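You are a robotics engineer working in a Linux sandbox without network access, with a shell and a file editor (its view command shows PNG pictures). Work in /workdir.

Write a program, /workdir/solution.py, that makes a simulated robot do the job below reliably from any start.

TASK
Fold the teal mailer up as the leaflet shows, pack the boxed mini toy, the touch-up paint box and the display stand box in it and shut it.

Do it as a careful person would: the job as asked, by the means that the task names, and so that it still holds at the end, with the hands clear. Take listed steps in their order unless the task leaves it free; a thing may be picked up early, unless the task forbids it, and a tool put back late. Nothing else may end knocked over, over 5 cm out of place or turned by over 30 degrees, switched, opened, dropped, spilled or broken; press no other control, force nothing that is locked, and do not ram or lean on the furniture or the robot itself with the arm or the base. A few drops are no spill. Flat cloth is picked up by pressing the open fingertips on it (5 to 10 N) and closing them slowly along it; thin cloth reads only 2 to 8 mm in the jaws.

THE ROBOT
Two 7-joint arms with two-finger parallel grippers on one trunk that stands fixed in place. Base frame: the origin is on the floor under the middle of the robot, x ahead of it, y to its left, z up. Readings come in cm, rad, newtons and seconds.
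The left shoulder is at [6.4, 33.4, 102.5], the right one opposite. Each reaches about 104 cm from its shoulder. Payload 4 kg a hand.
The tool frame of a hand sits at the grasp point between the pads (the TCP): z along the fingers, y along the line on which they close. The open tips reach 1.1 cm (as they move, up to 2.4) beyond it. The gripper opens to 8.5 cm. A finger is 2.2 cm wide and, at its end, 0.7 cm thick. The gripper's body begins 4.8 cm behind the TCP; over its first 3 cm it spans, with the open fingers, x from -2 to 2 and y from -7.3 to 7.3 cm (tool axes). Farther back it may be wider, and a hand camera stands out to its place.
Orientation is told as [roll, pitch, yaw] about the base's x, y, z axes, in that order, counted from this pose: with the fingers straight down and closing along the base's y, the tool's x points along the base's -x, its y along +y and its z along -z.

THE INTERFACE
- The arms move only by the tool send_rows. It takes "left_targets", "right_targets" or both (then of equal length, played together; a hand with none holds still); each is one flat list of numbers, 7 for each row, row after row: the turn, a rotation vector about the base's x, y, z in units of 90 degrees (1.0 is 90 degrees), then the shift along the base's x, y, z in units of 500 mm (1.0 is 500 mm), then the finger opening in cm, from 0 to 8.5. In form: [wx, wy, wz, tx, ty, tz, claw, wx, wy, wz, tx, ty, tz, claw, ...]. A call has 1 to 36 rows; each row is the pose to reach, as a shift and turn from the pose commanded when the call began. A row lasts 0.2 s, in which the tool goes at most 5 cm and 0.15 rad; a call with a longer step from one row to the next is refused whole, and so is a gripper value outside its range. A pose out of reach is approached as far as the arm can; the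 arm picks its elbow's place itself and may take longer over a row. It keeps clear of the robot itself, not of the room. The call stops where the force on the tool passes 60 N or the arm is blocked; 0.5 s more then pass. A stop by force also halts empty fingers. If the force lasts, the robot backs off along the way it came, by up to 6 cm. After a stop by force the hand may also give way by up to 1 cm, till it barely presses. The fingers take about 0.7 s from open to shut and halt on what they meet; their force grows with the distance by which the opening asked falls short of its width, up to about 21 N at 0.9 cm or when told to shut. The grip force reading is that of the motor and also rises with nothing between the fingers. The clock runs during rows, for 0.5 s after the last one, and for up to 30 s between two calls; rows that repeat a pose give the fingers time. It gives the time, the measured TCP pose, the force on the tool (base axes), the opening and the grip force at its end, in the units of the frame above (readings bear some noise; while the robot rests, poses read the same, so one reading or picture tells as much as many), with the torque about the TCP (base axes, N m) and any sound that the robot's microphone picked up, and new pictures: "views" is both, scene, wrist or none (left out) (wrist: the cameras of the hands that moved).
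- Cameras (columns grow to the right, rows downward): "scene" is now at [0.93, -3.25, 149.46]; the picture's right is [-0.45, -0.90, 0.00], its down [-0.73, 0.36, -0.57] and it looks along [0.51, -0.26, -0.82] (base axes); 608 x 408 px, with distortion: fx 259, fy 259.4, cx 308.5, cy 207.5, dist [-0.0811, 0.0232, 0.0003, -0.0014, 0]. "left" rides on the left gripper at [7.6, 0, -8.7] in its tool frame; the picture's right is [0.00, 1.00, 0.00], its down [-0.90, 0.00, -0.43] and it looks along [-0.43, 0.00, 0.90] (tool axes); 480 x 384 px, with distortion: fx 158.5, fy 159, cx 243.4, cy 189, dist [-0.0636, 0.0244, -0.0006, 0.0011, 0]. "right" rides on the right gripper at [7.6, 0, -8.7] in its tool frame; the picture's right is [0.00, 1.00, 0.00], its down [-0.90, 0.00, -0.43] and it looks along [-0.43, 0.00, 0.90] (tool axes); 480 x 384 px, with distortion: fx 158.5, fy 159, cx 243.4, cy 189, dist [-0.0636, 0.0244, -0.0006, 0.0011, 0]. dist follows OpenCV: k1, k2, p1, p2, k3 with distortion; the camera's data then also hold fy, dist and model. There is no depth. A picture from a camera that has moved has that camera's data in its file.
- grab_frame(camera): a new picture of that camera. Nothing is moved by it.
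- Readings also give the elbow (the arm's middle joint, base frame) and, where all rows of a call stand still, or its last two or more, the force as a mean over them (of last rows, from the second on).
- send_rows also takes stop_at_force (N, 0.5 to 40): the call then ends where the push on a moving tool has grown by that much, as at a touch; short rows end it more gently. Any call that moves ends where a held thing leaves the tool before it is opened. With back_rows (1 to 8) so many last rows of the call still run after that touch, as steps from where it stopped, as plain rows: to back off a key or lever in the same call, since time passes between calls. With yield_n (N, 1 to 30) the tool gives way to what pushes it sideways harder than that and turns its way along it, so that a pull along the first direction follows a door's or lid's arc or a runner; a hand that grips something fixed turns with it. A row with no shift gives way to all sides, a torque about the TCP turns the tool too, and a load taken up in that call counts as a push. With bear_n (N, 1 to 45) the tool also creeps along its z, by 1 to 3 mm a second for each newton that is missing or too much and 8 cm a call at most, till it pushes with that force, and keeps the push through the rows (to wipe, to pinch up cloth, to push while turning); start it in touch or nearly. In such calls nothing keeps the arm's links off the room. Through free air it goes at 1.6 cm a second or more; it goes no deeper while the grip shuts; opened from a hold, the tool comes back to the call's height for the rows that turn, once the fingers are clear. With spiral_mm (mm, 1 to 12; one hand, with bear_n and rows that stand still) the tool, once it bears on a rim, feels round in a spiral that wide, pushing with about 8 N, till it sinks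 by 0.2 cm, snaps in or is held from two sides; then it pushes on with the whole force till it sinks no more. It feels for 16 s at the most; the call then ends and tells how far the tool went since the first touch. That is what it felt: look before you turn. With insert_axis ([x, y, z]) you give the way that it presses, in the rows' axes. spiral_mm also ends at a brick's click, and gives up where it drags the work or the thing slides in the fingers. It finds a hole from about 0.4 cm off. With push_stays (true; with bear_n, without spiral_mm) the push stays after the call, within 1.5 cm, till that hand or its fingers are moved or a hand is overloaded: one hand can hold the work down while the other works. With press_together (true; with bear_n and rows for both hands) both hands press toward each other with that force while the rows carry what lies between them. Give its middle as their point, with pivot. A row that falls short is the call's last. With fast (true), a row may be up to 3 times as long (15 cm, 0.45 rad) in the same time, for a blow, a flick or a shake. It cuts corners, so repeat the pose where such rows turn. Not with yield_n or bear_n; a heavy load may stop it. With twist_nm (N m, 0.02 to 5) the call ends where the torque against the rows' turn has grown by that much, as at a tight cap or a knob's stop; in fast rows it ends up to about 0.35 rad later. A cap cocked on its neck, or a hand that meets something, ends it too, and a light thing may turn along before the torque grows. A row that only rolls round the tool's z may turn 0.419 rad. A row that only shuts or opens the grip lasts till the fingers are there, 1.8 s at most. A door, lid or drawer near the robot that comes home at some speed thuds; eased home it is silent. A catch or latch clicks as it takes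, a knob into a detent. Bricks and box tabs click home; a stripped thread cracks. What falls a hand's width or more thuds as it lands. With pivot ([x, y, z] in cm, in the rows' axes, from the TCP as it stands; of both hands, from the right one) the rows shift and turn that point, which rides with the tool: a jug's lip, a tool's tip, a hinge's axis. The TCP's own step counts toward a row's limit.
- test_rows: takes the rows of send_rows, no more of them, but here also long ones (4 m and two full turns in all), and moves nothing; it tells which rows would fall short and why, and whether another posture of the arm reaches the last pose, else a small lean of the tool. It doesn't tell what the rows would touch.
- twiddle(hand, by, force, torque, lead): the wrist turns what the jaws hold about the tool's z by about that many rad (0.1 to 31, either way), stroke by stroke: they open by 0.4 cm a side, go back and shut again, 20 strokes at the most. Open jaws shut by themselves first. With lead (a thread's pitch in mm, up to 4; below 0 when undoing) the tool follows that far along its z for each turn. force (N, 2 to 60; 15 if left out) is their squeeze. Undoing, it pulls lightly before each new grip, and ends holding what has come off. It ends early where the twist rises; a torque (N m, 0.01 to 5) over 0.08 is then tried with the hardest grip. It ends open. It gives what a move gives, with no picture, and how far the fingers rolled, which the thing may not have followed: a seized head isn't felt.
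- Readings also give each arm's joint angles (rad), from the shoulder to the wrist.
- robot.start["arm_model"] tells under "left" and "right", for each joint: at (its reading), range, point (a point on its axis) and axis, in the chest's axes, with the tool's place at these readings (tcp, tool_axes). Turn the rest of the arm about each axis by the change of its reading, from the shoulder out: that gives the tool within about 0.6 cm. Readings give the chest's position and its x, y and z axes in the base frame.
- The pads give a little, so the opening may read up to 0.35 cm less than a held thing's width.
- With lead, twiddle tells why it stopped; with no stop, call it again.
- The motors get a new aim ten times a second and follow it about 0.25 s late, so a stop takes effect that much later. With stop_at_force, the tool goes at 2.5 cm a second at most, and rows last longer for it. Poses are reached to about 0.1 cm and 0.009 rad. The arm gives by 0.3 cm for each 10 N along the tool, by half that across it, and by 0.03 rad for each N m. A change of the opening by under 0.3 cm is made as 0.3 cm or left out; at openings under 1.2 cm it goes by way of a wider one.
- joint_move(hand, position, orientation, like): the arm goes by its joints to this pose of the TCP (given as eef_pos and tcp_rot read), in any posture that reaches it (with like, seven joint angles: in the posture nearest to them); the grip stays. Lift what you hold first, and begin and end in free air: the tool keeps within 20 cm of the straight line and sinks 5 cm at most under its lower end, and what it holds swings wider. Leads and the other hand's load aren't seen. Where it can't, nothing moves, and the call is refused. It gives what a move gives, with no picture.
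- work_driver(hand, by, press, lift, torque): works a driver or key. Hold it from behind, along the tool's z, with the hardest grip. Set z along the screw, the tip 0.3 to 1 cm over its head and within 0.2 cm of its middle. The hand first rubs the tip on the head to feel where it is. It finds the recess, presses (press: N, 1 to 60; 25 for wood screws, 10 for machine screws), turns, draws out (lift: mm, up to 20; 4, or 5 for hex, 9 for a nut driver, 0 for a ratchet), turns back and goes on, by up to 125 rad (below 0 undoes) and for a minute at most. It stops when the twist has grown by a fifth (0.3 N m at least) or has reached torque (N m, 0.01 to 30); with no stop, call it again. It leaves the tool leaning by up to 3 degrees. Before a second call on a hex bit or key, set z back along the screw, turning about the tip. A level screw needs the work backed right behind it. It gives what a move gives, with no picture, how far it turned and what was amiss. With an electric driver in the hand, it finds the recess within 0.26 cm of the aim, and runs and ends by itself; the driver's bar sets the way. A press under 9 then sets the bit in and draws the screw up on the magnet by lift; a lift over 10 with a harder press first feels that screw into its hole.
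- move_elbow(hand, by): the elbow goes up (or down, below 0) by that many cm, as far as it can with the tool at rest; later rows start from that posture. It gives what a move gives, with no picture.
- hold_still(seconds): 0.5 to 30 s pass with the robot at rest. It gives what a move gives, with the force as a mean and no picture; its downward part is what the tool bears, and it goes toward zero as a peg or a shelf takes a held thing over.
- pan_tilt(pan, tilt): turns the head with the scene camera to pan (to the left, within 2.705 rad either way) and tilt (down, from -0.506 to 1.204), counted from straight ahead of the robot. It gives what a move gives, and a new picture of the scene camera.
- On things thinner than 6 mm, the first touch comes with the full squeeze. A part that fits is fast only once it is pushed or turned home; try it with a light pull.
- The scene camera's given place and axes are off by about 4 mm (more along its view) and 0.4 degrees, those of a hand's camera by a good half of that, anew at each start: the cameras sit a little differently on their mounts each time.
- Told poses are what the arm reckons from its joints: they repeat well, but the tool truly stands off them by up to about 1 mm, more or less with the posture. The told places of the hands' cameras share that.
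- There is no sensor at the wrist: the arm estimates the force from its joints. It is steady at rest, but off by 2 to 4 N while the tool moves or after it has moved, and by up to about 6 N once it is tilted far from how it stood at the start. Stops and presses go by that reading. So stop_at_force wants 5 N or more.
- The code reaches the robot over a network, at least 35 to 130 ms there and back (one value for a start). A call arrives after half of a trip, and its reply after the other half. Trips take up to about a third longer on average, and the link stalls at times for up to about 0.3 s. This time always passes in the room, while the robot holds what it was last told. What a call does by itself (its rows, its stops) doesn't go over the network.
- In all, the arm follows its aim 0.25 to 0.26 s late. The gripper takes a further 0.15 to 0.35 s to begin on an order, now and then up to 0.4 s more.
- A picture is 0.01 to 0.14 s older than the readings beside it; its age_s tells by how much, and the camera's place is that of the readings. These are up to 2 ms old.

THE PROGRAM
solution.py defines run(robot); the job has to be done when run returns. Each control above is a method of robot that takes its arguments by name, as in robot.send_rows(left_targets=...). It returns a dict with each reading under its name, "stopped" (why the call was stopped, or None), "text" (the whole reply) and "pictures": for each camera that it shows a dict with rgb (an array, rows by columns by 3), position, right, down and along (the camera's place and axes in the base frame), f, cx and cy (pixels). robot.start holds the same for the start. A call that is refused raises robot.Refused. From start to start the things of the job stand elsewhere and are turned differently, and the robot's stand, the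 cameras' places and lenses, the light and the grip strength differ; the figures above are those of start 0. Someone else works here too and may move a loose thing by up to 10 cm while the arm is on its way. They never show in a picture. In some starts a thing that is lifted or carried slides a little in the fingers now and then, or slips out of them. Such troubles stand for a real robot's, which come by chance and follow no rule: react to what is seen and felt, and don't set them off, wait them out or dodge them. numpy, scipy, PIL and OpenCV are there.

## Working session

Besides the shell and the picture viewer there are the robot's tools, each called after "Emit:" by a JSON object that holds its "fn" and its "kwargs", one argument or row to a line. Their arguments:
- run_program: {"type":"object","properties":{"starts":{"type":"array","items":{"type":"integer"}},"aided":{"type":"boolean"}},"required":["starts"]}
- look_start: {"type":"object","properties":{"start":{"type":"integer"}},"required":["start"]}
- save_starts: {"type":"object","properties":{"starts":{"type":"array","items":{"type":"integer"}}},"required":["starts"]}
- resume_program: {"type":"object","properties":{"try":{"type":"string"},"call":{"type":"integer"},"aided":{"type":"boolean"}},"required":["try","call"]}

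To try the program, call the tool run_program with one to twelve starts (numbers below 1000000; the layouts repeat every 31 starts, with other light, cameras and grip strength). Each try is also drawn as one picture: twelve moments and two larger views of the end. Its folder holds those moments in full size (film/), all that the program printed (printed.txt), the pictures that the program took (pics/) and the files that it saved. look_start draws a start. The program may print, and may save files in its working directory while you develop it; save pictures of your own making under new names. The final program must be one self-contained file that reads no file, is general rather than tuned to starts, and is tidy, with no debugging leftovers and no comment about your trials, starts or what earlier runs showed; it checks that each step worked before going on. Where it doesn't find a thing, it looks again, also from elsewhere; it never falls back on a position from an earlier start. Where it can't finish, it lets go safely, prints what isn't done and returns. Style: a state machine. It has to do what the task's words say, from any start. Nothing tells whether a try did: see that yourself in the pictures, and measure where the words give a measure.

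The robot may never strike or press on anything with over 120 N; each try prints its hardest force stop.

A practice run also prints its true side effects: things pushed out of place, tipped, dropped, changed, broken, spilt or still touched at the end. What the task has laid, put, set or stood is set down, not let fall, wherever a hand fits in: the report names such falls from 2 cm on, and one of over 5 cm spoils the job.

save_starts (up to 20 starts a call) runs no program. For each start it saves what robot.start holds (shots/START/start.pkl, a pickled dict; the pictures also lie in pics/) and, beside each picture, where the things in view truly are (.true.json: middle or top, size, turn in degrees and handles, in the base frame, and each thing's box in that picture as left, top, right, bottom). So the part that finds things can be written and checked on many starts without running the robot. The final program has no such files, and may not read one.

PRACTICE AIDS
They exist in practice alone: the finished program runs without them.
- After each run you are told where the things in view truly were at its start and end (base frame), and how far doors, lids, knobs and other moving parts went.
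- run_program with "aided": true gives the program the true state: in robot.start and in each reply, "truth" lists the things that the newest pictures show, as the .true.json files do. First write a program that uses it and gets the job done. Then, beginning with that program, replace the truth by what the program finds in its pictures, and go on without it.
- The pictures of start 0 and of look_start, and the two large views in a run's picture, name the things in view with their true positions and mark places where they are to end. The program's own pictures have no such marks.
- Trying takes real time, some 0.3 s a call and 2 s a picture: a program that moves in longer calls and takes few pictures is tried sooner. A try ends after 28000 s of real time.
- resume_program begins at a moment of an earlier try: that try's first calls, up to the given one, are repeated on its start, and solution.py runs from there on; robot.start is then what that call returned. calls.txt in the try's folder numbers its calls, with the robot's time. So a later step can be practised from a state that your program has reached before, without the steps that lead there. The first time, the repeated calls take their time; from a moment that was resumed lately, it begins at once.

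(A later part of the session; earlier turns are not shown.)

```bash
cd /workdir; sed -n 1,350p src/f_job.py
```

```text
# ---------------------------------------------------------------- the job

CREASE_RANGE = {'back': (0, 100), 'front': (0, 100), 'lid': (-20, 95), 'flap': (0, 120)}
SHUT_SIDE = ('outer', 'top', 'inner')
SPRUNG_SIDE = (52, 37, 66)
WALLS_UP = {'front': 90, 'back': 89, **{(part, s): 90 for s in SIDES for part in ('front ear', 'back ear') + SHUT_SIDE}}
BACK_BENDS = (171, 168, 171, 175)
CARRY_HEIGHT = 3.2
DOUBTFUL, CERTAIN = 0.79, 0.84
PACKING_SIDE = {'display stand box': 1, 'touch-up paint box': -1, 'boxed mini toy': 0}


class Job:
    """A state machine. Each state first checks what was last seen: where its aim is met it names the
    next state, and otherwise it acts, looks again and stays."""

    TRIES = {'clear the way': 11, 'overhang': 6, 'ears': 8, 'side walls': 6, 'pack': 14, 'wings': 6, 'shut': 7}

    def __init__(self, robot):
        self.robot, self.hands = robot, Hands(robot)
        self.states = {'survey': self.survey, 'clear the way': self.clear_the_way, 'overhang': self.overhang,
                       'back crease': self.back_crease, 'front wall': self.front_wall,
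                       'work place': self.work_place, 'back wall': self.back_wall, 'ears': self.ears,
                       'side walls': self.side_walls, 'pack': self.pack, 'lid place': self.lid_place,
                       'wings': self.wings, 'flap': self.flap, 'shut': self.shut, 'press home': self.press_home}
        self.state, self.tries = 'survey', Counter()
        self.frame = self.table = self.planner = self.carried = None
        self.mounts, self.seen = {}, []
        self.angles, self.loose = {'lid': 0}, []
        self.items, self.packed, self.locked = {}, [], []

    def run(self):
        while self.state != 'done':
            self.tries[self.state] += 1
            if self.tries[self.state] > self.TRIES.get(self.state, 4) + 1:
                names = list(self.states)
                print('Not done:', ', '.join(names[names.index(self.state):]))
                return
            try:
                self.state = self.states[self.state]() or self.state
            except (Trouble, self.robot.Refused) as trouble:
                print(f'{self.state}: {trouble}')
                self.recover()
        print('The mailer is folded, packed and shut.')

    def recover(self):
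        if self.planner:
            sides = sorted(SIDES, key=lambda s: self.hands.force(s)[2])
            for step in (self.put_down, *(partial(self.let_go, s) for s in sides), self.look):
                try:
                    step()
                except (Trouble, self.robot.Refused) as trouble:
                    print(f'recovering: {trouble}')

    # ---- looking

    def view(self, camera='scene'):
        picture = self.robot.grab_frame(camera=camera)['pictures'][camera]
        return View(picture, self.hands.solids(), camera, self.mounts.get(camera, np.zeros(6)))

    def views(self):
        return [self.view(camera) for camera in CAMERAS]

    def card(self, frame=None, angles=None):
        return np.vstack([cover(o) for o in mailer_outlines(frame or self.frame, self.angles if angles is None else angles)])

    def item_points(self, but=None):
        tops = [item.frame.to_base(cover(item_corners(item.size)[[1, 3, 7, 5]]) - (0, 0, drop))
                for name, item in self.items.items() if name != but for drop in (0, 1)]
        return np.vstack(tops + [np.zeros((0, 3))])

    def scenery(self, but=None):
        return np.vstack([self.card(), self.item_points(but)])

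    def stand_by(self, sides=SIDES):
        for s in sorted(sides, key=lambda s: self.hands.sent[s].p[2]):
            goal = self.planner.look_pose(s, self.frame, self.card())
            if length(goal.p - self.hands.sent[s].p) > 2.5 or self.hands.sent[s].w:
                self.travel(s, goal)

    def look(self):
        """Brings both hands aside, and finds the mailer and the angles of its loose creases."""
        for _ in range(3):
            if self.angles.get('rocked'):
                self.settle()
            self.stand_by()
            views = self.seen = self.views()
            if not self.measure(views):
                last, shifts = self.frame, product(*[(0, -4, 4, -8, 8, -12, 12)] * 2, (0, -15, 15, -30, 30))
                self.frame = search_mailer(views[0], [last.moved(*shift) for shift in shifts], self.angles, self.table.leaflet)
                if not self.measure(views):
                    self.frame = last
            elif not self.angles.get('rocked'):
                return views
        raise Trouble('the mailer does not look as it should')

    def settle(self):
        """Presses the base of a blank that has rocked back onto its lid down again."""
        pin = max((pin_base(s) for s in SIDES), key=lambda pin: min(
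            3, self.planner.room(poses_of(pin), self.frame.origin, self.frame.yaw)[0]) - self.hands.sent[pin.side].p[2] / 50)
        self.get_ready(pin.side, [raised(pin.pose, 5)])
        self.go(pin.side, [pin.pose], 0.6)
        self.angles['rocked'] = 0
        self.lift(pin.side, 6)

    def measure(self, views):
        """Fits the mailer's place and its loose creases to the views; tells whether they agree with it."""
        matches = mailer_matches(views, self.frame, self.angles, self.table.leaflet, 9, 2)
        frame, angles = self.frame, dict(self.angles)

        def score(change):
            return sum(m.score(mailer_outlines(frame, {**angles, **change})) for m in matches)
        for _ in range(2):
            if 10 < angles.get('back', 0) < 55:
                angles['rocked'] = max((0, 1), key=lambda rocked: score({'rocked': rocked}))
            for crease in self.loose:
                low, high = CREASE_RANGE.get(crease, (-10, 100))
                expected = self.angles.get(crease, 0)
                angles[crease] = max([expected] + list(range(low, high + 1, 10)),
                                     key=lambda a: score({crease: a}) - min(30, abs(a - expected)))
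            frame, angles = fit_mailer(matches, frame, angles, self.loose)
        agrees = matches[0].agreement(mailer_outlines(frame, angles))[0] > 0.75
        if agrees:
            self.frame, self.angles = frame, angles
        return agrees

    def check_unmoved(self):
        matches = mailer_matches([self.view()], self.frame, self.angles, self.table.leaflet, 6, 2)
        frame = fit_mailer(matches, self.frame, self.angles)[0]
        fits = [matches[0].agreement(mailer_outlines(f, self.angles))[0] for f in (self.frame, frame)]
        if fits[0] < 0.66 or (frame.apart(self.frame) > 1.5 and fits[1] > fits[0] + 0.03):
            raise Trouble('the mailer has moved')

    def on_the_table(self, point):
        return self.table.inside(point) > -25 and self.table.gap(point) > 0 and not (self.locked and self.in_the_box(point))

    def in_the_box(self, points):
        return box_distance(self.frame.from_base(points)[..., :2], (-8.6, -6), (8.6, 6)) < 0

    def is_packed(self, name, views):
        """An item that was set in counts unless it shows only outside; one that was lost, if it shows only inside."""
        if name in self.items:
            return False
        patches = [shrink(view.item_colour(name) & enclosed(view.teal()), 1) for view in views]
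        inside = any(self.in_the_box(view.lift(patch, 2)).sum() > 12 for view, patch in zip(views, patches))
        outside = any(trust(find_item(view, name, self.on_the_table)) > DOUBTFUL for view in views)
        return (inside or not outside) if name in self.packed else (inside and not outside)

    def find_items(self, views, needed=ITEMS):
        """Finds the items on the table; for those that are needed it looks from other places too."""
        sure = set(self.packed) | {name for name, item in self.items.items() if item.close_up}
        least = {name: DOUBTFUL * (name in self.items) for name in ITEMS}
        for swing in (0, 35, -35):
            for s in SIDES if swing else ():
                pose, spin = self.planner.look_pose(s, self.frame, self.card()), rz(swing * s)
                pose = Pose(self.frame.origin + spin @ (pose.p - self.frame.origin) + (0, 0, 8), spin @ pose.R, 0)
                if self.planner.hand_room(s, pose) > 0:
                    self.travel(s, pose)
            for name, view in product(ITEMS, self.views() if swing else views):
                found = name not in sure and find_item(view, name, self.on_the_table)
                if found and trust(found) > least[name]:
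                    self.items[name], least[name] = found, trust(found)
                    sure |= {name} if trust(found) > CERTAIN else set()
            if sure >= set(needed):
                return
        if any(name not in self.items for name in needed):
            raise Trouble('not in sight: ' + ', '.join(name for name in needed if name not in self.items))

    # ---- moving, in the mailer's frame

    def go(self, side, poses, step=1.3, frame=None, touch=None):
        return self.hands.move({side: [(frame or self.frame).place(pose) for pose in poses]}, step, touch)

    def travel(self, side, goal, but=None, untwist=True):
        """Takes a hand through free air to a goal; the other hand makes way first, if it is idle."""
        if untwist and self.idle(side) and self.hands.twisted(side) and length(goal.p - self.hands.sent[side].p) > 12:
            self.make_way(side, [self.hands.sent[-side]])
        detours = self.frame.to_base([(25 * side, -4, 0), (18 * side, -16, 0), (25 * side, 14, 0)])
        task = side, goal, self.scenery(but), self.table, detours, self.loaded(side)
        route = self.hands.plan(*task)
        if self.idle(-side) and min(self.hands.other_arm_gap(side, pose) for pose in route) < 5:
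            self.make_way(-side, route)
            route = self.hands.plan(*task)
        self.hands.follow(side, route, self.table)

    def loaded(self, side):
        return bool(self.carried) and self.carried.side == side

    def idle(self, side):
        return self.hands.sent[side].p[2] > TABLE_Z + 12.5 and not self.loaded(side)

    def make_way(self, side, poses):
        """Takes a hand back, away from these poses of the other one, and untwists its arm there."""
        points = np.vstack([hand_points(pose).reshape(-1, 3)[::7] for pose in poses] + [self.card()])
        goal = self.planner.aside(side, points)
        if length(goal.p - self.hands.sent[side].p) > 1:
            try:
                self.hands.follow(side, self.hands.plan(side, goal, self.scenery(), self.table), self.table)
            except Trouble:
                if not self.idle(side):
                    raise
                self.hands.unwind(side, goal)
        if self.hands.twisted(side):
            self.hands.unwind(side, goal)

    def approach(self, side, pose, then=()):
        """Goes to a pose by the mailer, and makes sure on the way that the mailer is still there."""
        self.travel(side, self.frame.place(raised(pose, max(3, 10 - pose.p[2]))))
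        self.check_unmoved()
        self.get_ready(side, [pose, *then])

    def get_ready(self, side, path):
        """Goes to the start of a path. An arm that could not follow it from there takes another posture, high up."""
        arm, path = self.hands.arms[side], [self.frame.place(pose) for pose in path]
        self.travel(side, path[0])
        if path[1:] and not self.hands.can_follow(side, path[1:], self.table):
            high = raised(path[0], TABLE_Z + 35 - path[0].p[2])
            home = (arm.shoulder - wrist_of(high)) * (1, 1, 0)
            high = high._replace(p=high.p + home / length(home) * max(0, length(arm.shoulder - wrist_of(high)) - 66))
            self.travel(side, high)
            way = self.hands.rows({side: path}, 5)[side]
            self.hands.unwind(side, high, arm.best_posture([high] + way, self.table))
            self.travel(side, path[0], untwist=False)

    def lift(self, side, height):
        pose = self.hands.sent[side]
        self.hands.move({side: [raised(pose, max(0, TABLE_Z + height - pose.p[2]))]})

    def let_go(self, side):
        """Opens a hand that is at work and draws it back along its fingers, then up."""
        if not self.idle(side) or length(self.frame.from_base(self.hands.sent[side].p)[:2]) < 15:
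            self.hands.grip(side, min(8.5, max(self.hands.sent[side].w, self.hands.read(side, 'gripper_width') + 2.5)))
            pose = self.hands.sent[side]
            self.hands.move({side: [pose._replace(p=pose.p - 6 * pose.R[:, 2])]}, 1.5)
            self.lift(side, 13)

    def pin(self, pin):
        self.approach(pin.side, raised(pin.pose, 0.8))
        self.press(pin, self.frame)

    def press(self, pin, frame):
        """An arm that presses down slips away from its shoulder, so it aims back toward it."""
        home = (frame.from_base(self.hands.arms[pin.side].shoulder) - pin.pose.p) * (1, 1, 0)
        aimed = pin.pose.p + 0.2 * pin.depth * home / length(home) + (0, 0, 2 * HALF_CARD - pin.depth)
        self.go(pin.side, [pin.pose._replace(p=aimed)], 0.6, frame)
        if self.hands.force(pin.side)[2] < 8 * pin.depth - 3:
            raise Trouble('the finger bears on nothing')

    def drag(self, side, start, end):
        """Takes pressing fingertips along from one place of a frame to another, and a little farther, as they slip."""
        pose, beyond = self.hands.sent[side], start.toward(end, 1.3 + 0.8 / start.apart(end))
        self.hands.move({side: [frame.place(start.local(pose)) for frame in way_between(start, beyond)]}, 0.8)
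        self.lift(side, pose.p[2] - TABLE_Z + 4)

    def stroke(self, stroke, expected, step=1.3):
        self.get_ready(stroke.side, stroke.out + stroke.back)
        self.go(stroke.side, stroke.out[1:], step)
        self.hands.wait(stroke.seconds)
        self.go(stroke.side, stroke.back, 2)
        self.angles.update(expected)

    def around_front_wall(self, side, lean):
        """Open fingers on either side of the front wall, as it leans."""
        return on_front_wall(side, 4.5, -6.25 - 5 * cos(min(self.angles['front'], 86)), lean)

    def hold_front_wall(self, side, lean=36, then=()):
        around, grip = self.around_front_wall(side, lean), on_front_wall(side, lean=lean)
        self.approach(side, raised(around, 4.5), [grip, *then])
        self.go(side, [around, grip._replace(p=(around.p + grip.p) / 2, w=1.5), grip], 2)
        if not 0.15 < self.hands.grip(side, 0) < 0.8:
            raise Trouble('the front wall is not in the fingers')

    def release_front_wall(self, side, lean=36):
        around = self.around_front_wall(side, lean)
        self.go(side, [around] * 4 + [raised(around, 6)], 2)

    def carry_mailer(self, place):
        """Slides the mailer to a place by its front wall."""
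        way = way_between(self.frame, place)
        side, lean = max(product(SIDES, (0, 18, 36)), key=lambda how: min(
            [self.planner.hand_room(how[0], frame.place(on_front_wall(how[0], lean=how[1]))) for frame in way] + [6]) - how[1] / 50)
        grip = on_front_wall(side, lean=lean)
        self.make_way(-side, [frame.place(grip) for frame in way])
        path = [self.frame.local(frame.place(raised(grip, 0.2))) for frame in way]
        self.hold_front_wall(side, lean, path)
        self.go(side, path + [raised(path[-1], -0.2)], 1.0)
        self.frame = place
        self.release_front_wall(side, lean)
        self.look()

    # ---- handling the items

    def close_look(self, name, side):
        """An item that lies under a hand, as that hand's camera or else the head sees it."""
        expected = self.items.pop(name).frame
        for camera in (HAND[side], 'scene'):
            view = self.view(camera)
            found = find_item(view, name, lambda point: length(point - expected.origin) < 16)
            if found and found.in_sight > 0.6:
                found = found if camera == 'scene' else fit_top(view, found)
                frame = Frame(found.frame.x, found.frame.y, expected.yaw + wrap(2 * (found.frame.yaw - expected.yaw)) / 2)
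                self.items[name] = found._replace(frame=frame, close_up=True)
                return self.items[name]
        raise Trouble(f'the {name} is gone')

    def pick(self, name, grasp):
        """Takes an item up, after a last look at it from close by."""
        item, side = self.items[name], grasp.side
        hover = drawn_back(grasp.pose)
        self.travel(side, item.frame.place(hover), but=name)
        seen = self.close_look(name, side)
        in_reach = self.planner.hand_room(side, seen.frame.place(grasp.pose)) > -0.3
        if seen.frame.apart(item.frame, 3) > 2.5 or seen.size != item.size or not in_reach:
            raise Trouble(f'the {name} is not where it seemed to be')
        self.items[name] = seen._replace(close_up=False)
        if self.go(side, [hover, grasp.pose], 1, seen.frame, touch=8):
            raise Trouble(f'the fingers met something by the {name}')
        if not self.hands.clasp(side, grasp.width):
            raise Trouble(f'the {name} is not in the fingers')
        self.carried = grasp
        del self.items[name]
        self.hands.move({side: [raised(self.hands.sent[side], CARRY_HEIGHT)]}, 1)

    def check_load(self):
        side = self.carried.side
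        if self.hands.read(side, 'gripper_force') < 0.4 and self.hands.read(side, 'gripper_width') < self.carried.width - 0.03:
            raise Trouble('the item has slipped in the fingers')

    def carry(self, goal):
        self.check_load()
        self.travel(self.carried.side, goal._replace(w=self.hands.sent[self.carried.side].w))
        self.check_load()

    def put_down(self, floor=0.0, spare=2.0):
        """Lowers what is carried, straight down, till it stands, and lets go of it."""
        if self.carried:
            (side, held, width), pose = self.carried, self.hands.sent[self.carried.side]
            self.carried = None
            for above, step in ((0.4, 0.6), (-0.1, 0.12)):
                if self.hands.move({side: [raised(pose, TABLE_Z + floor + held.p[2] + above - pose.p[2])]}, step, touch=7):
                    break
            self.hands.grip(side, min(8.5, width + spare))
            self.hands.move({side: [raised(self.hands.sent[side], 3)]}, 1)

    def shift_item(self, name, keep_out, mailer):
        return self.park(name, keep_out, mailer) or self.fetch(name)

    def park(self, name, keep_out, mailer):
```

```bash
cd /workdir; sed -n 351,700p src/f_job.py
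```

```text
        """Sets an item down where it is out of the way and can be packed from."""
        item, others = self.items[name], [item for other, item in self.items.items() if other != name]
        later = np.vstack([self.card(mailer, WALLS_UP), self.item_points(name)])
        grasp, place = self.planner.parking(item, others, keep_out, self.scenery(name), later)
        if not grasp:
            return False
        self.pick(name, grasp)
        self.carry(place.place(raised(grasp.pose, CARRY_HEIGHT)))
        self.put_down()
        self.items[name] = item._replace(frame=place, close_up=False)
        return True

    def fetch(self, name):
        """Draws an item that lies too far off to be grasped nearer, with the fingertips on its top."""
        item = self.items[name]
        fetching = self.planner.fetching(item, self.scenery(name))
        if not fetching:
            return False
        pin, place = fetching
        self.travel(pin.side, item.frame.place(drawn_back(pin.pose._replace(w=7))), but=name)
        seen = self.close_look(name, pin.side)
        if seen.frame.apart(item.frame, 0) > 2:
            raise Trouble(f'the {name} is not where it seemed to be')
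        del self.items[name]
        start = Frame(seen.frame.x, seen.frame.y, item.frame.yaw)
        self.go(pin.side, [drawn_back(pin.pose), raised(pin.pose, 0.8)], frame=start)
        self.press(pin, start)
        self.drag(pin.side, start, place)
        return True

    # ---- the states

    def survey(self):
        """Finds the blank, the table and the items, and tunes the cameras on the blank."""
        self.mounts = {}
        for pan in (None, 0, -0.7, 0.7):
            if pan is not None:
                self.hands.take_in(self.robot.pan_tilt(pan=pan, tilt=0.9))
            first = self.views()
            self.frame = find_blank(first[0])
            if self.frame:
                break
        else:
            raise Trouble('the mailer is not in sight')
        self.mounts, self.frame = tune_cameras(first, self.frame)
        self.table, before = Table(first[0], self.frame), self.frame
        self.planner = Planner(self.hands.arms, self.table)
        views = self.look()
        self.mounts, self.frame = tune_cameras(views + first if self.frame.apart(before) < 1 else views, self.frame)
        self.table = self.planner.table = Table(views[0], self.frame)
        self.find_items(views)
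        return 'clear the way'

    def outlines_of_items(self):
        return {name: item.frame.to_base(cover(item_corners(item.size)[[0, 2, 6, 4]], 3)) for name, item in self.items.items()}

    def clear_the_way(self):
        """While the blank is still flat, moves the items that would be run over or be hard to reach later."""
        if len(self.items) < len(ITEMS):
            self.find_items(self.look())
        outlines = self.outlines_of_items()
        tour = self.planner.tour(self.planner.edge_place(self.frame, outlines.values())[0], outlines.values())
        way, place = tour[:1] + [frame for leg in zip(tour, tour[1:]) for frame in way_between(*leg)], tour[-1]

        def keep_out(points):
            return np.min([footprint_gap(way_between(self.frame, tour[0]), FLAT_PARTS, points),
                           footprint_gap(way, LOW_PARTS, points) - 1,
                           footprint_gap(tour[1:] or tour, WORK_PARTS, points)], axis=0)
        for name in sorted(self.items, key=lambda n: length(self.items[n].frame.origin)):
            later = np.vstack([self.card(place, WALLS_UP), self.item_points(name)])
            if keep_out(outlines[name]).min() < -0.3 or self.planner.packing_room(self.items[name], later) < 0.3:
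                if self.tries[self.state] < self.TRIES[self.state] and self.shift_item(name, keep_out, place):
                    self.find_items(self.look())
                    return None
        return 'overhang'

    def overhang(self):
        """Drags the blank till its front sticks out over the table's edge."""
        place, side = self.planner.edge_place(self.frame, self.outlines_of_items().values(),
                                              4 if self.tries[self.state] == 1 else 1)
        if self.planner.short_of_edge(self.frame, side) < 0.3 and place.apart(self.frame, 20) < 3:
            return 'back crease'
        turning = abs(place.yaw - self.frame.yaw) > 1
        pin = max((pin_for_drag(s, 8 if turning else 4) for s in SIDES), key=lambda pin: min(
            self.planner.room(poses_of(pin), frame.origin, frame.yaw)[0] for frame in (self.frame, place)))
        self.stand_by([-pin.side])
        self.pin(pin)
        self.drag(pin.side, self.frame, place)
        self.frame = place
        self.look()
        return None

    def front_side(self):
        return max(SIDES, key=lambda s: min(self.planner.room_for(front_work, s, self.frame.origin, self.frame.yaw)[0], 3)
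                   - 4 * max(0, self.planner.short_of_edge(self.frame, s)))

    def back_crease(self):
        """Breaks the back crease, so that the lid stands off the table and a finger can get under it."""
        self.loose, s = ['back'], self.front_side()
        if self.planner.short_of_edge(self.frame, s) > 1:
            return 'overhang'
        if self.angles.get('back', 0) > 17:
            return 'front wall'
        self.pin(pin_back_wall(-s))
        self.stroke(swing_stroke(s), {})
        self.lift(s, 13)
        self.lift(-s, 8)
        self.angles.update({'back': 30, 'rocked': 1})
        self.look()
        return None

    def front_wall(self):
        self.loose, s = ['front', 'back'], self.front_side()
        angle, tries = self.angles.get('front', 0), self.tries[self.state]
        if angle > (72 if tries < 3 else 64):
            return 'work place'
        if angle < 35 and self.planner.short_of_edge(self.frame, s) > 1:
            return 'overhang'
        self.pin(pin_base(-s))
        self.stroke(front_stroke(s, angle, min(160, 145 + 5 * tries)), {'front': 78}, 1.0)
        self.lift(-s, 9)
        self.look()
        return None

    def make_room(self, steps, enough=LEAST_ROOM):
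        """Unless the mailer has enough room for these steps, slides it to where it has more; tells whether it did."""
        place = self.planner.work_place(self.frame, steps, self.outlines_of_items().values(), enough)
        if place:
            self.carry_mailer(place)
        return bool(place)

    def work_place(self):
        return None if self.tries[self.state] < 4 and self.make_room(WALL_STEPS, AMPLE_ROOM) else 'back wall'

    def back_wall(self):
        self.loose, tries = ['back', 'front'], self.tries[self.state]
        if self.angles['back'] > (92 if tries < 4 else 89 if tries < 5 else 80):
            return 'ears'
        self.make_room([BACK_STEP])
        s = self.planner.best_side(BACK_STEP, self.frame)
        self.pin(pin_side(-s))
        self.stroke(back_stroke(s, self.angles['back'], BACK_BENDS[min(tries, 4) - 1]), {'back': 90}, 1.8)
        self.lift(-s, 5)
        self.look()
        return None

    def ears(self):
        self.loose = ['back', 'front']
        self.angles.update(ear_angles(self.seen, self.frame, self.angles))
        for s in SIDES:
            walls = [wall for wall in ('back', 'front') if self.angles[wall + ' ear', s] < 62]
            if walls:
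                self.make_room([EAR_STEP[s]])
                self.pin(pin_by_ears(-s))
                for wall in walls:
                    self.stroke(ear_stroke(s, wall, self.angles[wall]), {(wall + ' ear', s): 85})
                self.lift(-s, 5)
                self.look()
                return None
        return 'side walls'

    def side_walls(self):
        """Rolls each side's strip up and over the ears, till its tabs click into the base. A strip that
        has not caught springs open, so one that stays shut counts too, once it is pressed again."""
        if len(self.locked) == 2:
            return 'pack'
        s = -self.locked[0] if self.locked else -1
        outer, top, inner = (self.angles.get((part, s), 0) for part in SHUT_SIDE)
        shut, curled = outer > 75 and top + inner > 130, top + inner > 35
        if not self.locked and not curled:
            self.square_back_wall()
        self.make_room([ROLL_STEP[s]])
        self.stand_by()
        self.hold_front_wall(-s)
        clicks, self.loose = self.hands.clicks, [('outer', s), ('inner', s), 'back', 'front']
        try:
            if curled:
                path = [raised(on_side_wall(s, 5), z) for z in (6.5, 0)] if shut else second_rolling_path(s)
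                self.get_ready(s, path)
                self.go(s, path[1:], 0.9)
            else:
                self.roll(s)
            self.lock(s)
        finally:
            if shut or self.hands.clicks > clicks:
                self.locked.append(s)
                self.loose = [('wing', 1), ('wing', -1)]
                self.angles.update({key: 90 for key in WALLS_UP if key in ('front', 'back') or key[1] == s})
        self.release_front_wall(-s)
        self.look()
        return None

    def square_back_wall(self):
        self.make_room([BACK_STEP])
        s = self.planner.best_side(BACK_STEP, self.frame)
        self.pin(pin_side(-s))
        self.stroke(nudge_stroke(s, self.angles['back']), {'back': 90})
        self.lift(-s, 5)

    def roll(self, s):
        """The hand on the front wall tips the blank, so that the other one gets under the strip and can roll it."""
        under, lifting, standing = raising_paths(s)
        angle, pivot = (9.5, 9.4) if self.locked else (7, 22.5)
        self.get_ready(s, under + lifting + standing + rolling_path(s))
        self.go(-s, [tipped(-s, angle, pivot)], 0.5)
        self.go(s, under[1:])
        self.hands.move({-s: [self.frame.place(tipped(-s, a, pivot)) for a in (angle / 2, 0)],
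                         s: [self.frame.place(pose) for pose in lifting]}, 1.0)
        self.go(s, standing, 1.5)
        self.go(s, rolling_path(s), 0.9)

    def lock(self, s):
        """Pinches a rolled wall, rocks it till its tabs have slid over their slots, and presses on its top."""
        if not 0.6 < self.hands.grip(s, 0) < 4:
            raise Trouble('the side wall is not in the fingers')
        self.angles.update({(part, s): angle for part, angle in zip(SHUT_SIDE, SPRUNG_SIDE)})
        for rock in (8, 8, 10, 12, 14, 16):
            if self.hands.read(s, 'gripper_width') > 1.15:
                self.go(s, [on_side_wall(s, 0, share * rock) for share in (1, -1, -1, 0, 0)], 0.4)
        self.go(s, [on_side_wall(s, 0, rock) for rock in (0, 16, 16, 0, 0)], 0.4)
        self.hands.grip(s, 3)
        self.go(s, [raised(on_side_wall(s, 3), 6.5), over_side_wall(s, 8)], 2)
        with suppress(Trouble):
            self.go(s, [over_side_wall(s, 6.9), over_side_wall(s, 4.9)], 0.5)
            self.hands.wait(4)
        self.go(s, [over_side_wall(s, z) for z in (8, 10)])

    def pack(self):
        """Sets the two low boxes in and slides them to the sides, then sets the toy between them."""
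        views = self.look()
        self.packed = [name for name in ITEMS if self.is_packed(name, views)]
        name = next((name for name in PACKING_SIDE if name not in self.packed), None)
        if not name:
            return 'lid place'
        self.find_items(views, [name])
        grasps = [grasp for _, grasp in self.planner.packing_grasps(self.items[name], self.scenery(name))]
        usable = [g for g in grasps if self.planner.room_for(pack_work, g.side, self.frame.origin, self.frame.yaw)[0] > 0]
        if usable:
            self.set_in(name, usable[0])
        elif not (grasps and self.make_room([Step(pack_work, (grasps[0].side,))])):
            if not self.shift_item(name, lambda points: footprint_gap([self.frame], BOX_PARTS, points), self.frame):
                raise Trouble(f'there is no way to take the {name}')
        return None

    def set_in(self, name, grasp):
        s, way, low = grasp.side, PACKING_SIDE[name], grasp.pose.p[2] + 2 * HALF_CARD
        self.pick(name, grasp)
        self.carry(self.frame.place(in_mailer(16 * s, low + 3, y=-1)))
        self.check_unmoved()
        width = self.hands.sent[s].w
        self.go(s, [in_mailer(x, low + z, width) for x, z in ((15 * s, 7.3), (2.1 * way, 7.3), (2.1 * way, 2.5))], 2)
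        self.check_load()
        self.put_down(2 * HALF_CARD, 0.7 if way else 0.4)
        self.packed.append(name)
        if way:
            self.go(s, [in_mailer(-1.5 * way, low + 3, y=0.6)] * 4)
            if not self.go(s, [in_mailer(x * way, 1.0, y=0.6) for x in (-1.5, 1.9)], 0.5, touch=10):
                self.go(s, [in_mailer(1.2 * way, 1.0, y=0.6)])
        self.lift(s, 10)

    def lid_place(self):
        return None if self.tries[self.state] < 4 and self.make_room(LID_STEPS, 1) else 'wings'

    def wings(self):
        for s in SIDES:
            if self.angles.get(('wing', s), 0) < 72:
                self.hold_front_wall(-s)
                self.stroke(wing_stroke(s, self.angles.get(('wing', s), 0)), {('wing', s): 83})
                self.release_front_wall(-s)
                self.look()
                return None
        return 'flap'

    def flap(self):
        self.loose, s = ['flap'], self.planner.best_side(Step(flap_work), self.frame)
        lid, flap = self.angles.get('lid', 0), self.angles.get('flap', 0)
        if flap > 40:
            return 'shut'
        self.hold_front_wall(-s)
        self.get_ready(s, [flap_grip(s, lid, flap, 5, 8)] + flap_path(s, flap))
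        self.go(s, [flap_grip(s, lid, flap, 5), flap_grip(s, lid, flap)], 2)
        if self.hands.grip(s, 0) < 0.15:
            raise Trouble('the flap is not in the fingers')
        self.go(s, flap_path(s, flap))
        self.hands.wait(4)
        self.go(s, [flap_grip(s, -3, 75), flap_grip(s, 0, 57)])
        self.hands.grip(s, 4)
        self.go(s, [flap_grip(s, 0, 57, 4, 9)], 2)
        self.angles.update({'lid': 0, 'flap': 54})
        self.stand_by([s])
        self.release_front_wall(-s)
        self.look()
        return None

    def shut(self):
        """Tucks the flap in and presses the lid home. A lid whose flap missed is stood up for a new go."""
        self.loose, lid, flap = ['lid', 'flap'], self.angles['lid'], self.angles['flap']
        if self.is_shut():
            return 'press home'
        missed = lid > 20 and not (lid > 70 and flap > 85)
        s = self.planner.best_side(Step(reopening_work if missed else tuck_work), self.frame)
        self.approach(-s, on_side_top(-s, 8))
        self.go(-s, [on_side_top(-s, 5.7)], 0.5)
        if missed:
            self.stroke(lid_stroke(s, lid, flap), {'lid': 5})
        else:
            self.tuck(s, lid)
        self.lift(s, 14)
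        self.lift(-s, 12)
        self.look()
        if missed and self.angles['lid'] <= 20:
            self.loose, self.angles['flap'] = [], min(self.angles['flap'], 40)
            return 'lid place'
        return None

    def is_shut(self):
        return self.angles['lid'] > 84 and self.angles['flap'] > 78

    def press_home(self):
        """Presses the lid's front edge level with the walls, from where the mailer has ended up."""
        s = self.planner.best_side(Step(tuck_work), self.frame)
        self.approach(s, on_shut_lid(s, 8))
        self.go(s, [on_shut_lid(s, 7)])
        self.go(s, [on_shut_lid(s, 6.1)], 0.15)
        self.hands.wait(2)
        self.lift(s, 14)
        self.look()
        return 'done' if self.is_shut() else 'shut'

    def tuck(self, s, lid):
        lowering, entering, pressing = tuck_paths(s, lid)
        if lid > 70:
            self.get_ready(s, [raised(pressing[0], 3)] + pressing)
        else:
            self.get_ready(s, lowering + entering + pressing)
            self.go(s, lowering[1:], 1.0)
            self.go(s, entering, 0.4)
        self.go(s, pressing, 0.5)
        self.hands.wait(5)
        self.angles.update({'lid': 90, 'flap': 90, ('wing', 1): 89, ('wing', -1): 89})


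def run(robot):
    Job(robot).run()
```

```bash
cd /workdir; cat src/d_plan.py src/e_hands.py
```

```text
# ---------------------------------------------------------------- planning

# Boxes around the blank, (half width, least y, greatest y), and around it and the fingers that fold it.
LOW_PARTS = ((23, -6.2, 6.2), (14.7, -12.4, 12.4))
FLAT_PARTS = LOW_PARTS + ((13.6, 0, 24), (7.7, 0, 30))
WORK_PARTS = LOW_PARTS + ((27, -1.5, 1.5), (17, -10, 12.4))
BOX_PARTS = ((14, -8, 10),)

ARMS_APART = 14
LEAST_ROOM, AMPLE_ROOM = 0.3, 2
TRUNK = (-30, -24), (13, 24)

Grasp = namedtuple('Grasp', 'side pose width')


def footprint_gap(frames, parts, points):
    """For each point, its least distance from these parts of the mailer at any of these places."""
    return np.min([box_distance(frame.from_base(points)[..., :2], (-x, y0), (x, y1))
                   for frame in frames for x, y0, y1 in parts], axis=0)


def way_between(start, end):
    return [start.toward(end, share) for share in np.linspace(0, 1, int(start.apart(end, 23) / 5) + 2)]


class Planner:
    """Chooses places for the mailer and the items, and the hands that work on them."""

    def __init__(self, arms, table):
        self.arms, self.table, self.known = arms, table, {}

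    def room(self, poses, origins, yaw):
        """For each place of a frame: by how much these (side, pose) are in reach, clear of the leaflet,
        and away from under the other arm."""
        R, origins = rz(yaw), np.atleast_2d(origins)[:, None]
        wrists = vec([wrist_of(pose) for _, pose in poses]) @ R.T + origins
        cameras = vec([pose.p + pose.R @ (5, 0, -12) for _, pose in poses]) @ R.T + origins
        sides = vec([side for side, _ in poses])
        rooms = [self.table.gap(wrists) - 6, self.table.gap(cameras) - 6, box_distance(wrists[..., :2], *TRUNK)]
        for s in set(sides):
            arm, own = self.arms[s], wrists[:, sides == s]
            span, other = (own.mean(axis=1, keepdims=True) - arm.shoulder)[..., :2], (wrists[:, sides != s] - arm.shoulder)[..., :2]
            share = np.clip((other * span).sum(axis=-1) / length(span) ** 2, 0, 1)
            rooms += [arm.margin(own), (length(other - share[..., None] * span) - ARMS_APART) / 2]
        return np.hstack(rooms).min(axis=1)

    def room_for(self, work, side, origins, yaw):
        if (work, side) not in self.known:
            self.known[work, side] = work(side)
        return self.room(self.known[work, side], origins, yaw)

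    def support(self, points, origins, yaw):
        points = np.c_[points, np.zeros(len(points))] @ rz(yaw).T + np.atleast_2d(origins)[:, None]
        return self.table.inside(points).min(axis=1)

    def side_room(self, step, side, origins, yaw):
        resting = list(product((-9.3, 9.3), (-6.2, 6.2))) + [(-side * step.strip, 0)]
        return np.minimum(self.room_for(step.work, side, origins, yaw), 2 * self.support(resting, origins, yaw) - 2.5)

    def best_side(self, step, frame):
        """The side from which a step has the most room and strains the wrist least."""
        def worth(s):
            room = self.side_room(step, s, frame.origin, frame.yaw)[0]
            strain = max(self.arms[s].strain([frame.place(pose) for side, pose in step.work(s) if side == s]))
            return min(room, 2 + room / 10) - 3 * min(strain, 0.5)
        return max(step.sides, key=worth)

    def step_room(self, steps, origins, yaw):
        return np.min([np.max([self.side_room(step, s, origins, yaw) for s in step.sides], axis=0) for step in steps], axis=0)

    def room_at(self, steps, frame):
        return self.step_room(steps, frame.origin, frame.yaw)[0]

    def work_place(self, start, steps, items, enough, cost=6):
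        """A place with more room for these steps, if there is not enough at the start; else None. It is
        near the start, has room for the next steps if that can be, and disturbs few items."""
        table, now, ranked = self.table, self.room_at(steps, start), []
        if now >= enough:
            return None
        moving, working = (LOW_PARTS, WORK_PARTS) if steps[0] in WALL_STEPS else (BOX_PARTS, BOX_PARTS)
        origins = table.frame.to_base(list(product(np.arange(12, table.width - 11, 2), np.arange(7, 32, 2), [0])))
        for yaw in start.yaw + np.arange(-110, 111, 5):
            askew = abs(wrap(yaw - table.frame.yaw))
            if askew < 140:
                room, later = (self.step_room(some, origins, yaw) for some in (steps, following(steps)))
                score = (np.minimum(room, np.clip(later, 0, 1.5) + 2.5) + 0.15 * np.minimum(later, 0)
                         - 0.04 * length(origins - start.origin) - 0.02 * abs(yaw - start.yaw) - 1.5 * (askew > 80))
                ranked += [(score[i], Frame(*origins[i, :2], yaw)) for i in np.argsort(-score)[:25]
                           if room[i] > max(now + (1 if now > 0 else 0.5), -2)]

        def upset(place):
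            return sum(cost for corners in items if 1 > min(
                footprint_gap(way_between(start, place), moving, corners).min(), footprint_gap([place], working, corners).min()))
        ranked = sorted(ranked, key=lambda entry: -entry[0])[:120]
        return max(ranked, key=lambda entry: entry[0] - upset(entry[1]), default=(0, None))[1]

    def tour(self, start, items):
        """The places that the blank will be slid to for its walls: one for all steps, or else one after another."""
        places = [start]
        for steps, enough in [(WALL_STEPS, AMPLE_ROOM)] + [([step], LEAST_ROOM) for step in WALL_STEPS]:
            places += filter(None, [self.work_place(places[-1], steps, items, enough, 1.2)])
        return places

    def short_of_edge(self, frame, side):
        """How much farther the blank has to stick out over the table's front for a finger to get under it."""
        return self.table.frame.from_base(frame.to_base([(5 * side + dx, -9.8, 0) for dx in (-1.5, 1.5)]))[:, 1].max()

    def edge_place(self, start, items, enough=4):
        """Where along the table's front the blank is to overhang, and the hand that goes under it.
        The blank is turned only where the arms have no room otherwise."""
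        options = []
        for swing in (0, 10, -10, 20, -20, 30, -30):
            turned = start.moved(0, 0, swing)
            for side, slide in product(SIDES, np.arange(-30, 31, 2)):
                short = self.short_of_edge(turned, side)
                shift = self.table.frame.R @ (slide, np.clip(0, -short - 3, -short - 0.6), 0)
                frame = Frame(start.x + shift[0], start.y + shift[1], turned.yaw)
                room = min(self.room_for(front_work, side, frame.origin, frame.yaw)[0],
                           self.support([(-3.7 * side, 3.7), (-4 * side, 10.2), (0, 20)], frame.origin, frame.yaw)[0] - 1.2)
                upset = sum(footprint_gap(way_between(start, frame)[1:], FLAT_PARTS, c).min() < 0.5 for c in items)
                options.append((min(room, enough) - 0.1 * length(shift) - 0.03 * abs(swing) - upset, room, frame, side))
            _, room, frame, side = max(options, key=lambda option: option[0])
            if room > (0.5 if swing == 0 else 0.7 * enough):
                break
        return frame, side

    def look_pose(self, side, frame, scenery):
        """A pose beside the mailer from which the hand's camera sees it and the head's view stays free."""
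        beside = bearing(frame.origin) - 100 * side

        def at(way):
            return Pose(frame.origin + vec(22 * cos(way), 22 * sin(way), 17), aim(way + 180, way, 38), 0)

        def score(way):
            room = min(self.room([(side, at(way))], (0, 0, 0), 0)[0], hand_gap(at(way), scenery), 5)
            return room - 0.06 * abs(way - beside)
        return at(max(beside + np.arange(-60, 61, 6), key=score))

    def aside(self, side, points):
        """A pose near a hand's own shoulder that keeps clear of these points."""
        poses = [Pose(vec(x, -side * y, TABLE_Z + 27), aim(side * 45), 0) for x, y in ((38, 36), (33, 42), (30, 50), (24, 62))]
        return max(poses, key=lambda pose: min(hand_gap(pose, points), self.table.gap(hand_points(pose)).min(), 8))

    def grasps(self, item, leans, scenery, headings=(90, 270)):
        """The ways to take an item, in its own frame, that are in reach and clear: (room, grasp), best first."""
        options = []
        for side, heading, lean, spare in product(SIDES, headings, leans, (2.2, 1.2)):
            width = item.size[0] if heading % 180 else item.size[1]
            low = max(0.3 + 1.1 * sin(lean), item.size[2] - 1.3)
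            pose = Pose(vec(0, 0, low), aim(heading, heading + 180, lean), min(8.5, width + spare))
            room = self.hand_room(side, item.frame.place(pose))
            if room > 0:
                room = min(room, 4 * self.clearance(side, item.frame.place(pose), scenery), 3)
                penalty = (0.5 * (width > item.size[0]) - 0.4 * spare + lean / 100
                           + length(item.frame.origin - self.arms[side].shoulder) / 12)
                options.append((room - penalty, room, Grasp(side, pose, width)))
        return [option[1:] for option in sorted(options, key=lambda option: -option[0]) if option[1] > 0]

    def clearance(self, side, pose, scenery):
        return min(hand_gap(pose, scenery), self.table.gap(hand_points(pose)).min(),
                   self.arms[side].forearm_gap(pose, scenery) / 4)

    def hand_room(self, side, pose):
        """The room of one pose in the base frame; the camera must not point at the arm's own shoulder."""
        home = bearing(self.arms[side].shoulder - wrist_of(pose))
        return min(self.room([(side, pose)], (0, 0, 0), 0)[0], (abs(wrap(unaim(pose.R)[0] - home)) - 35) / 5)

    def packing_grasps(self, item, scenery):
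        """The ways to take an item so that it can go straight into the mailer: (room, grasp), best first."""
        return self.grasps(item, (22,), scenery)

    def packing_room(self, item, scenery):
        return max([-1] + [room for room, _ in self.packing_grasps(item, scenery)])

    def fetching(self, item, scenery):
        """Fingertips on a far item's top, in its own frame, and a place nearer the shoulder to draw it to; or None."""
        side = min(SIDES, key=lambda s: length(item.frame.origin - self.arms[s].shoulder))
        shoulder = item.frame.from_base(self.arms[side].shoulder)
        home, top = bearing(shoulder), (0, 0, item.size[2] - 2 * HALF_CARD)

        def room(pose, frame=item.frame):
            return min(self.hand_room(side, frame.place(pose)), 4 * self.clearance(side, frame.place(pose), scenery), 2)

        def worth(place):
            points = place.to_base(cover(item_corners(item.size)[[0, 2, 6, 4]], 3))
            free = min(length(points[:, None, :2] - scenery[:, :2]).min() - 1, self.table.inside(points).min(),
                       self.table.gap(points).min(), room(pose, place))
            return 4 * min(free, 1.5) + item.frame.from_base(place.origin) @ (cos(home), sin(home), 0)
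        pose = max((lowest_edge_at(top, aim(home + off + 180, home + off, lean))
                    for off in (0, 25, -25, 42, -42) for lean in (30, 42, 55)), key=room)
        place = max((item.frame.moved(far * cos(home + off), far * sin(home + off))
                     for far in (2.5, 5) for off in range(-60, 61, 20)), key=worth)
        return (Pin(side, pose, 0.5), place) if length(shoulder[:2]) > 70 and room(pose) > 0 and worth(place) > 3 else None

    def parking(self, item, others, keep_out, scenery, later):
        """(grasp, place) to set an item down out of the way, where it can be packed from later; or None.
        The scenery is what stands about now, 'later' what will when the item is packed."""
        table, corners = self.table, cover(item_corners(item.size)[[0, 2, 6, 4]], 3)
        spots = table.frame.to_base(list(product(np.arange(3, table.width, 2), np.arange(3, table.depth, 2), [0])))

        def free(points):
            return np.min([keep_out(points), table.inside(points), table.gap(points)]
                          + [length(points - other.frame.origin) - 5 for other in others], axis=0)
        space = free(spots) - 3
        order = [i for i in np.argsort(0.08 * length(spots - item.frame.origin) - np.minimum(space, 2.5)) if space[i] > -1]
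        options, grasps = [], self.grasps(item, (0, 22, 32, 40, 48), scenery, range(0, 360, 90))
        for side in SIDES:
            shoulder = self.arms[side].shoulder
            near = [spots[i] for i in order if length((spots[i] - shoulder)[:2]) < 78]
            for room, grasp in [option for option in grasps if option[1].side == side][:2]:
                found = []
                for spot, offset in product(near[:60:2], (0, -35, 35, -70, 70, 110, -110)):
                    place = Frame(*spot[:2], bearing(spot - shoulder) + offset - unaim(grasp.pose.R)[0])
                    pose = place.place(grasp.pose)
                    fit = min(self.hand_room(side, pose), free(place.to_base(corners)).min(), 3)
                    if fit > max([0] + found):
                        fit = min(fit, 4 * self.clearance(side, pose, scenery), self.packing_room(item._replace(frame=place), later))
                        found.append(fit)
                        options.append((min(fit, 2) + room / 2 - length(spot - item.frame.origin) / 20, fit, grasp, place))
        return max((option for option in options if option[1] > 0.5), key=lambda option: option[0], default=(None,) * 4)[2:]



# ---------------------------------------------------------------- driving the arms

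class Hands:
    """Moves the two hands through poses in the base frame and keeps their readings."""

    def __init__(self, robot):
        self.robot, self.readings, self.clicks = robot, dict(robot.start), 0
        self.arms = {s: Arm(robot.start, HAND[s]) for s in SIDES}
        self.sent = {s: self.measured(s, min(8.5, self.read(s, 'gripper_width'))) for s in SIDES}

    def read(self, side, name):
        return self.readings[HAND[side] + '_' + name]

    def measured(self, side, width):
        R = tool_axes(self.read(side, 'tcp_rot'))
        return Pose(vec(self.read(side, 'eef_pos')) + R[:, 2] * tip_length(width), R, width)

    def take_in(self, reply):
        self.readings.update(reply)
        self.clicks += sum(line.count('click') for line in reply['text'].splitlines() if line.startswith('heard'))

    def wait(self, seconds):
        self.take_in(self.robot.hold_still(seconds=seconds))
        if self.readings['stopped']:
            self.resync(SIDES)

    def rows(self, paths, step):
        """The paths cut into rows, with the hands passing their n-th poses together."""
        rows = {s: [self.sent[s]] for s in paths}
        for goals in zip(*paths.values()):
            legs = [(rows[s][-1], goal, rotvec(goal.R @ rows[s][-1].R.T)) for s, goal in zip(paths, goals)]
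            count = 1 + int(max(max(length(b.p - a.p) / step, length(spin) / min(0.12, 0.04 + step / 20),
                                    abs(b.w - a.w) / 2) for a, b, spin in legs))
            for s, (a, b, spin) in zip(paths, legs):
                rows[s] += [Pose(a.p + share * (b.p - a.p), Rotation.from_rotvec(share * spin).as_matrix() @ a.R,
                                 a.w + share * (b.w - a.w)) for share in np.arange(1, count + 1) / count]
        return {s: poses[1:] for s, poses in rows.items()}

    def row(self, side, pose):
        start = self.sent[side]
        shift = pose.p - pose.R[:, 2] * tip_length(pose.w) - start.p + start.R[:, 2] * tip_length(start.w)
        return np.r_[rotvec(pose.R @ start.R.T) / (np.pi / 2), shift / 50, np.clip(pose.w, 0, 8.5)]

    def move(self, paths, step=3.5, touch=None):
        """Plays {side: poses}. With 'touch' it ends at that force and tells so. A stop for what has left
        the fingers is passed over, as the callers check their grips, and a hand that was pressing presses
        again; any other stop is trouble."""
        rows = self.rows(paths, step)
        options, lead = {'stop_at_force': touch} if touch else {}, next(iter(rows))
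        while rows[lead]:
            batch = {s: poses[:36] for s, poses in rows.items()}
            targets = {HAND[s] + '_targets': np.concatenate([self.row(s, pose) for pose in poses]).tolist()
                       for s, poses in batch.items()}
            self.take_in(self.robot.send_rows(**targets, **options))
            stopped = self.readings['stopped'] or ''
            row = re.search(r'row (\d+)', stopped)
            done = int(row.group(1)) if row else len(batch[lead])
            self.sent.update({s: poses[:done][-1] for s, poses in batch.items()})
            resting = {s: [self.sent[s]] * 2 for s in SIDES if s not in rows and HAND[s] + ' hand' in stopped}
            if stopped:
                self.resync(SIDES if 'limit' in stopped else [*rows, *resting])
            if 'left the' in stopped:
                if resting:
                    self.move(resting, 0.6)
                return self.move({s: poses[done:] or poses[-1:] for s, poses in rows.items()}, step, touch)
            if stopped and touch and length(self.force(lead)) < 40:
                return True
            if stopped or any(self.lag(s) > 0.7 + length(self.force(s)) / 11 for s in rows):
                self.resync(rows)
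                raise Trouble(stopped or 'a hand fell short of its goal')
            rows = {s: poses[done:] for s, poses in rows.items()}
        return False

    def follow(self, side, route, table):
        """Goes along a route through free air. An elbow may swing out toward the wall on the way, so near
        the wall the legs are short, and the elbow is raised between them."""
        rows = self.rows({side: route}, 3.5)[side]
        while rows:
            count = int(np.clip((table.gap(vec(self.read(side, 'elbow'))) - 10) / 2, 4, 36))
            self.move({side: rows[:count]})
            rows = rows[count:]
            if table.gap(vec(self.read(side, 'elbow'))) < 17:
                with suppress(self.robot.Refused):
                    self.take_in(self.robot.move_elbow(hand=HAND[side], by=10))

    def can_follow(self, side, poses, table):
        """Whether an arm can get through these poses from the posture that it has. One whose wrist runs
        out of range swings its elbow instead, for which there is no room near the wall."""
        arm, poses = self.arms[side], self.rows({side: poses}, 2)[side]
        poses = poses[::-1 - len(poses) // 36][::-1]
        if table.gap(arm.shoulder) < 52 and max(arm.strain(poses, self.read(side, 'joint angles'))) > 0.4:
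            return False
        targets = {HAND[side] + '_targets': np.concatenate([self.row(side, pose) for pose in poses]).tolist()}
        return 'fall short' not in self.robot.test_rows(**targets)['text']

    def force(self, side):
        return vec(self.read(side, 'contact_force'))

    def lag(self, side):
        sent, now = self.sent[side], self.measured(side, self.sent[side].w)
        return length(sent.p - now.p) + 3 * length(rotvec(sent.R @ now.R.T))

    def resync(self, sides):
        for s in sides:
            self.sent[s] = self.measured(s, self.sent[s].w)

    def grip(self, side, width):
        """Sets the opening with the fingertips in place, and returns the opening reached."""
        self.move({side: [self.sent[side]._replace(w=width)] * 5})
        return self.read(side, 'gripper_width')

    def clasp(self, side, width):
        """Shuts the fingers on a light carton by small steps, till the motor just feels it, and tells whether
        that was at this width. The jaws take no step under 0.3 cm, so they back off before each finer one."""
        for spare in np.arange(0.25, self.sent[side].w - width - 0.3, 0.32)[::-1]:
            self.grip(side, width + spare)
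            if self.read(side, 'gripper_force') > 1.5:
                return False
        for squeeze in (0.1, 0.1, 0.12, 0.15):
            self.grip(side, width - squeeze)
            self.wait(0.5)
            if self.read(side, 'gripper_force') > 0.55:
                return True
            self.grip(side, width + 0.3)
        return False

    def solids(self):
        """Boxes, by their corners, around both hands and arms."""
        boxes = []
        for s in SIDES:
            hand = self.measured(s, self.read(s, 'gripper_width'))
            boxes += [box_corners(low - 0.6, high + 0.6) @ hand.R.T + hand.p for low, high in zip(*hand_boxes(hand.w))]
            boxes += [box_corners(p - 5.5, p + 5.5) for p in self.arms[s].links(self.read(s, 'joint angles'))]
        return boxes

    def routes(self, side, goal, detours):
        """Ways up, across and down to a goal, the lowest and straightest first."""
        start = self.sent[side]
        (heading, lean), (end_heading, end_lean) = unaim(start.R), unaim(goal.R)
        spin = wrap(end_heading - heading)
        spin = min((spin, spin - np.copysign(360, spin)), key=lambda way: self.strain(side, goal, way) + abs(way) / 400)
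        least = max(min(start.p[2], goal.p[2]), TABLE_Z + 3.5)
        heights = [least] + [TABLE_Z + z for z in (9, 14, 20, 27, 33) if TABLE_Z + z > least + 1]
        for height, via, haste in product(heights, [[]] + [[point] for point in detours], (1, 0.4, 2.5)):
            corners = vec([(*start.p[:2], max(start.p[2], height))] + [(*point[:2], height) for point in via]
                          + [(*goal.p[:2], max(goal.p[2], height))])
            gone = np.r_[0, np.cumsum(length(np.diff(corners, axis=0)) + 0.01)]
            route = []
            for share in np.linspace(0, 1, 2 + int(max(gone[-1] / 4, abs(spin) / 18, length(end_lean - lean) / 12))):
                turned = share if haste == 1 else np.interp(share, (0, 1 / (1 + haste), 1), (0, haste / (1 + haste), 1))
                tilt = lean + turned * (end_lean - lean)
                point = vec([np.interp(share * gone[-1], gone, column) for column in corners.T])
                route.append(Pose(point, aim(heading + turned * spin, bearing(tilt), length(tilt)),
                                  goal.w if share > 0.5 else start.w))
            yield route + [goal]

    def strain(self, side, goal, spin):
        """The strain on the wrist at a goal, if the camera swung by this much on the way."""
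        start, poses = self.sent[side], []
        (heading, lean), end_lean = unaim(start.R), unaim(goal.R)[1]
        for share in np.linspace(0, 1, 3 + int(abs(spin) / 40))[1:]:
            tilt = lean + share * (end_lean - lean)
            R = aim(heading + share * spin, bearing(tilt), length(tilt))
            poses.append(Pose(start.p + share * (goal.p - start.p), R, goal.w))
        return 3 * self.arms[side].strain(poses, self.read(side, 'joint angles'))[-1]

    def other_arm_gap(self, side, pose):
        other, links = self.sent[-side], self.arms[-side].links(self.read(-side, 'joint angles'))
        return min(hand_gap(pose, hand_points(other).reshape(-1, 3)), hand_gap(pose, links) - 5.5)

    def plan(self, side, goal, scenery, table, detours=(), loaded=False):
        """The first route that keeps 2 cm from the scenery, the leaflet and the other arm, or else the one
        that comes nearest to that. A loaded hand keeps low and over the table, in case its load slips."""
        links = self.arms[-side].links(self.read(-side, 'joint angles'))
        scenery = np.vstack([scenery, hand_points(self.sent[-side]).reshape(-1, 3)])

        def gap(pose):
            gaps = [hand_gap(pose, scenery), hand_gap(pose, links) - 5.5, table.gap(hand_points(pose)).min(),
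                    self.arms[side].forearm_gap(pose, scenery)]
            return min(gaps + ([load_gap(pose, scenery), table.inside(pose.p) - 2] if loaded else []))

        ends, best = [(pose, gap(pose)) for pose in (self.sent[side], goal)], (np.inf, None)
        for route in self.routes(side, goal, detours):
            shortfall = loaded * 0.15 * max(0, route[1].p[2] - max(end.p[2] for end, _ in ends))
            for pose in self.rows({side: route}, 3)[side]:
                wanted = min([2] + [clear + 0.25 * length(pose.p - end.p) - 0.3 for end, clear in ends])
                shortfall = max(shortfall, wanted - gap(pose), -1 - self.arms[side].margin(wrist_of(pose)))
                if shortfall > best[0] - 0.1:
                    break
            else:
                best = shortfall, route
                if not shortfall:
                    break
        return best[1]

    def twisted(self, side):
        """Whether an arm's shoulder or wrist has swung over to the side where its joints soon run out."""
        joints = vec(self.read(side, 'joint angles'))
        return joints[1] < 0 or np.abs(joints).max() > 2.75 or (joints[5] < -0.2 and abs(joints[4]) > 1.6)

    def unwind(self, side, pose, posture=EASY_POSTURE):
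        """Takes a hand to a pose in free air by its joints, into about this posture."""
        place = {'position': (pose.p - pose.R[:, 2] * tip_length(self.sent[side].w)).tolist(),
                 'orientation': Rotation.from_matrix(pose.R @ READING_AXES).as_euler('xyz').tolist()}
        with suppress(self.robot.Refused):
            self.take_in(self.robot.joint_move(hand=HAND[side], like=posture.tolist(), **place))
            self.resync([side])
```

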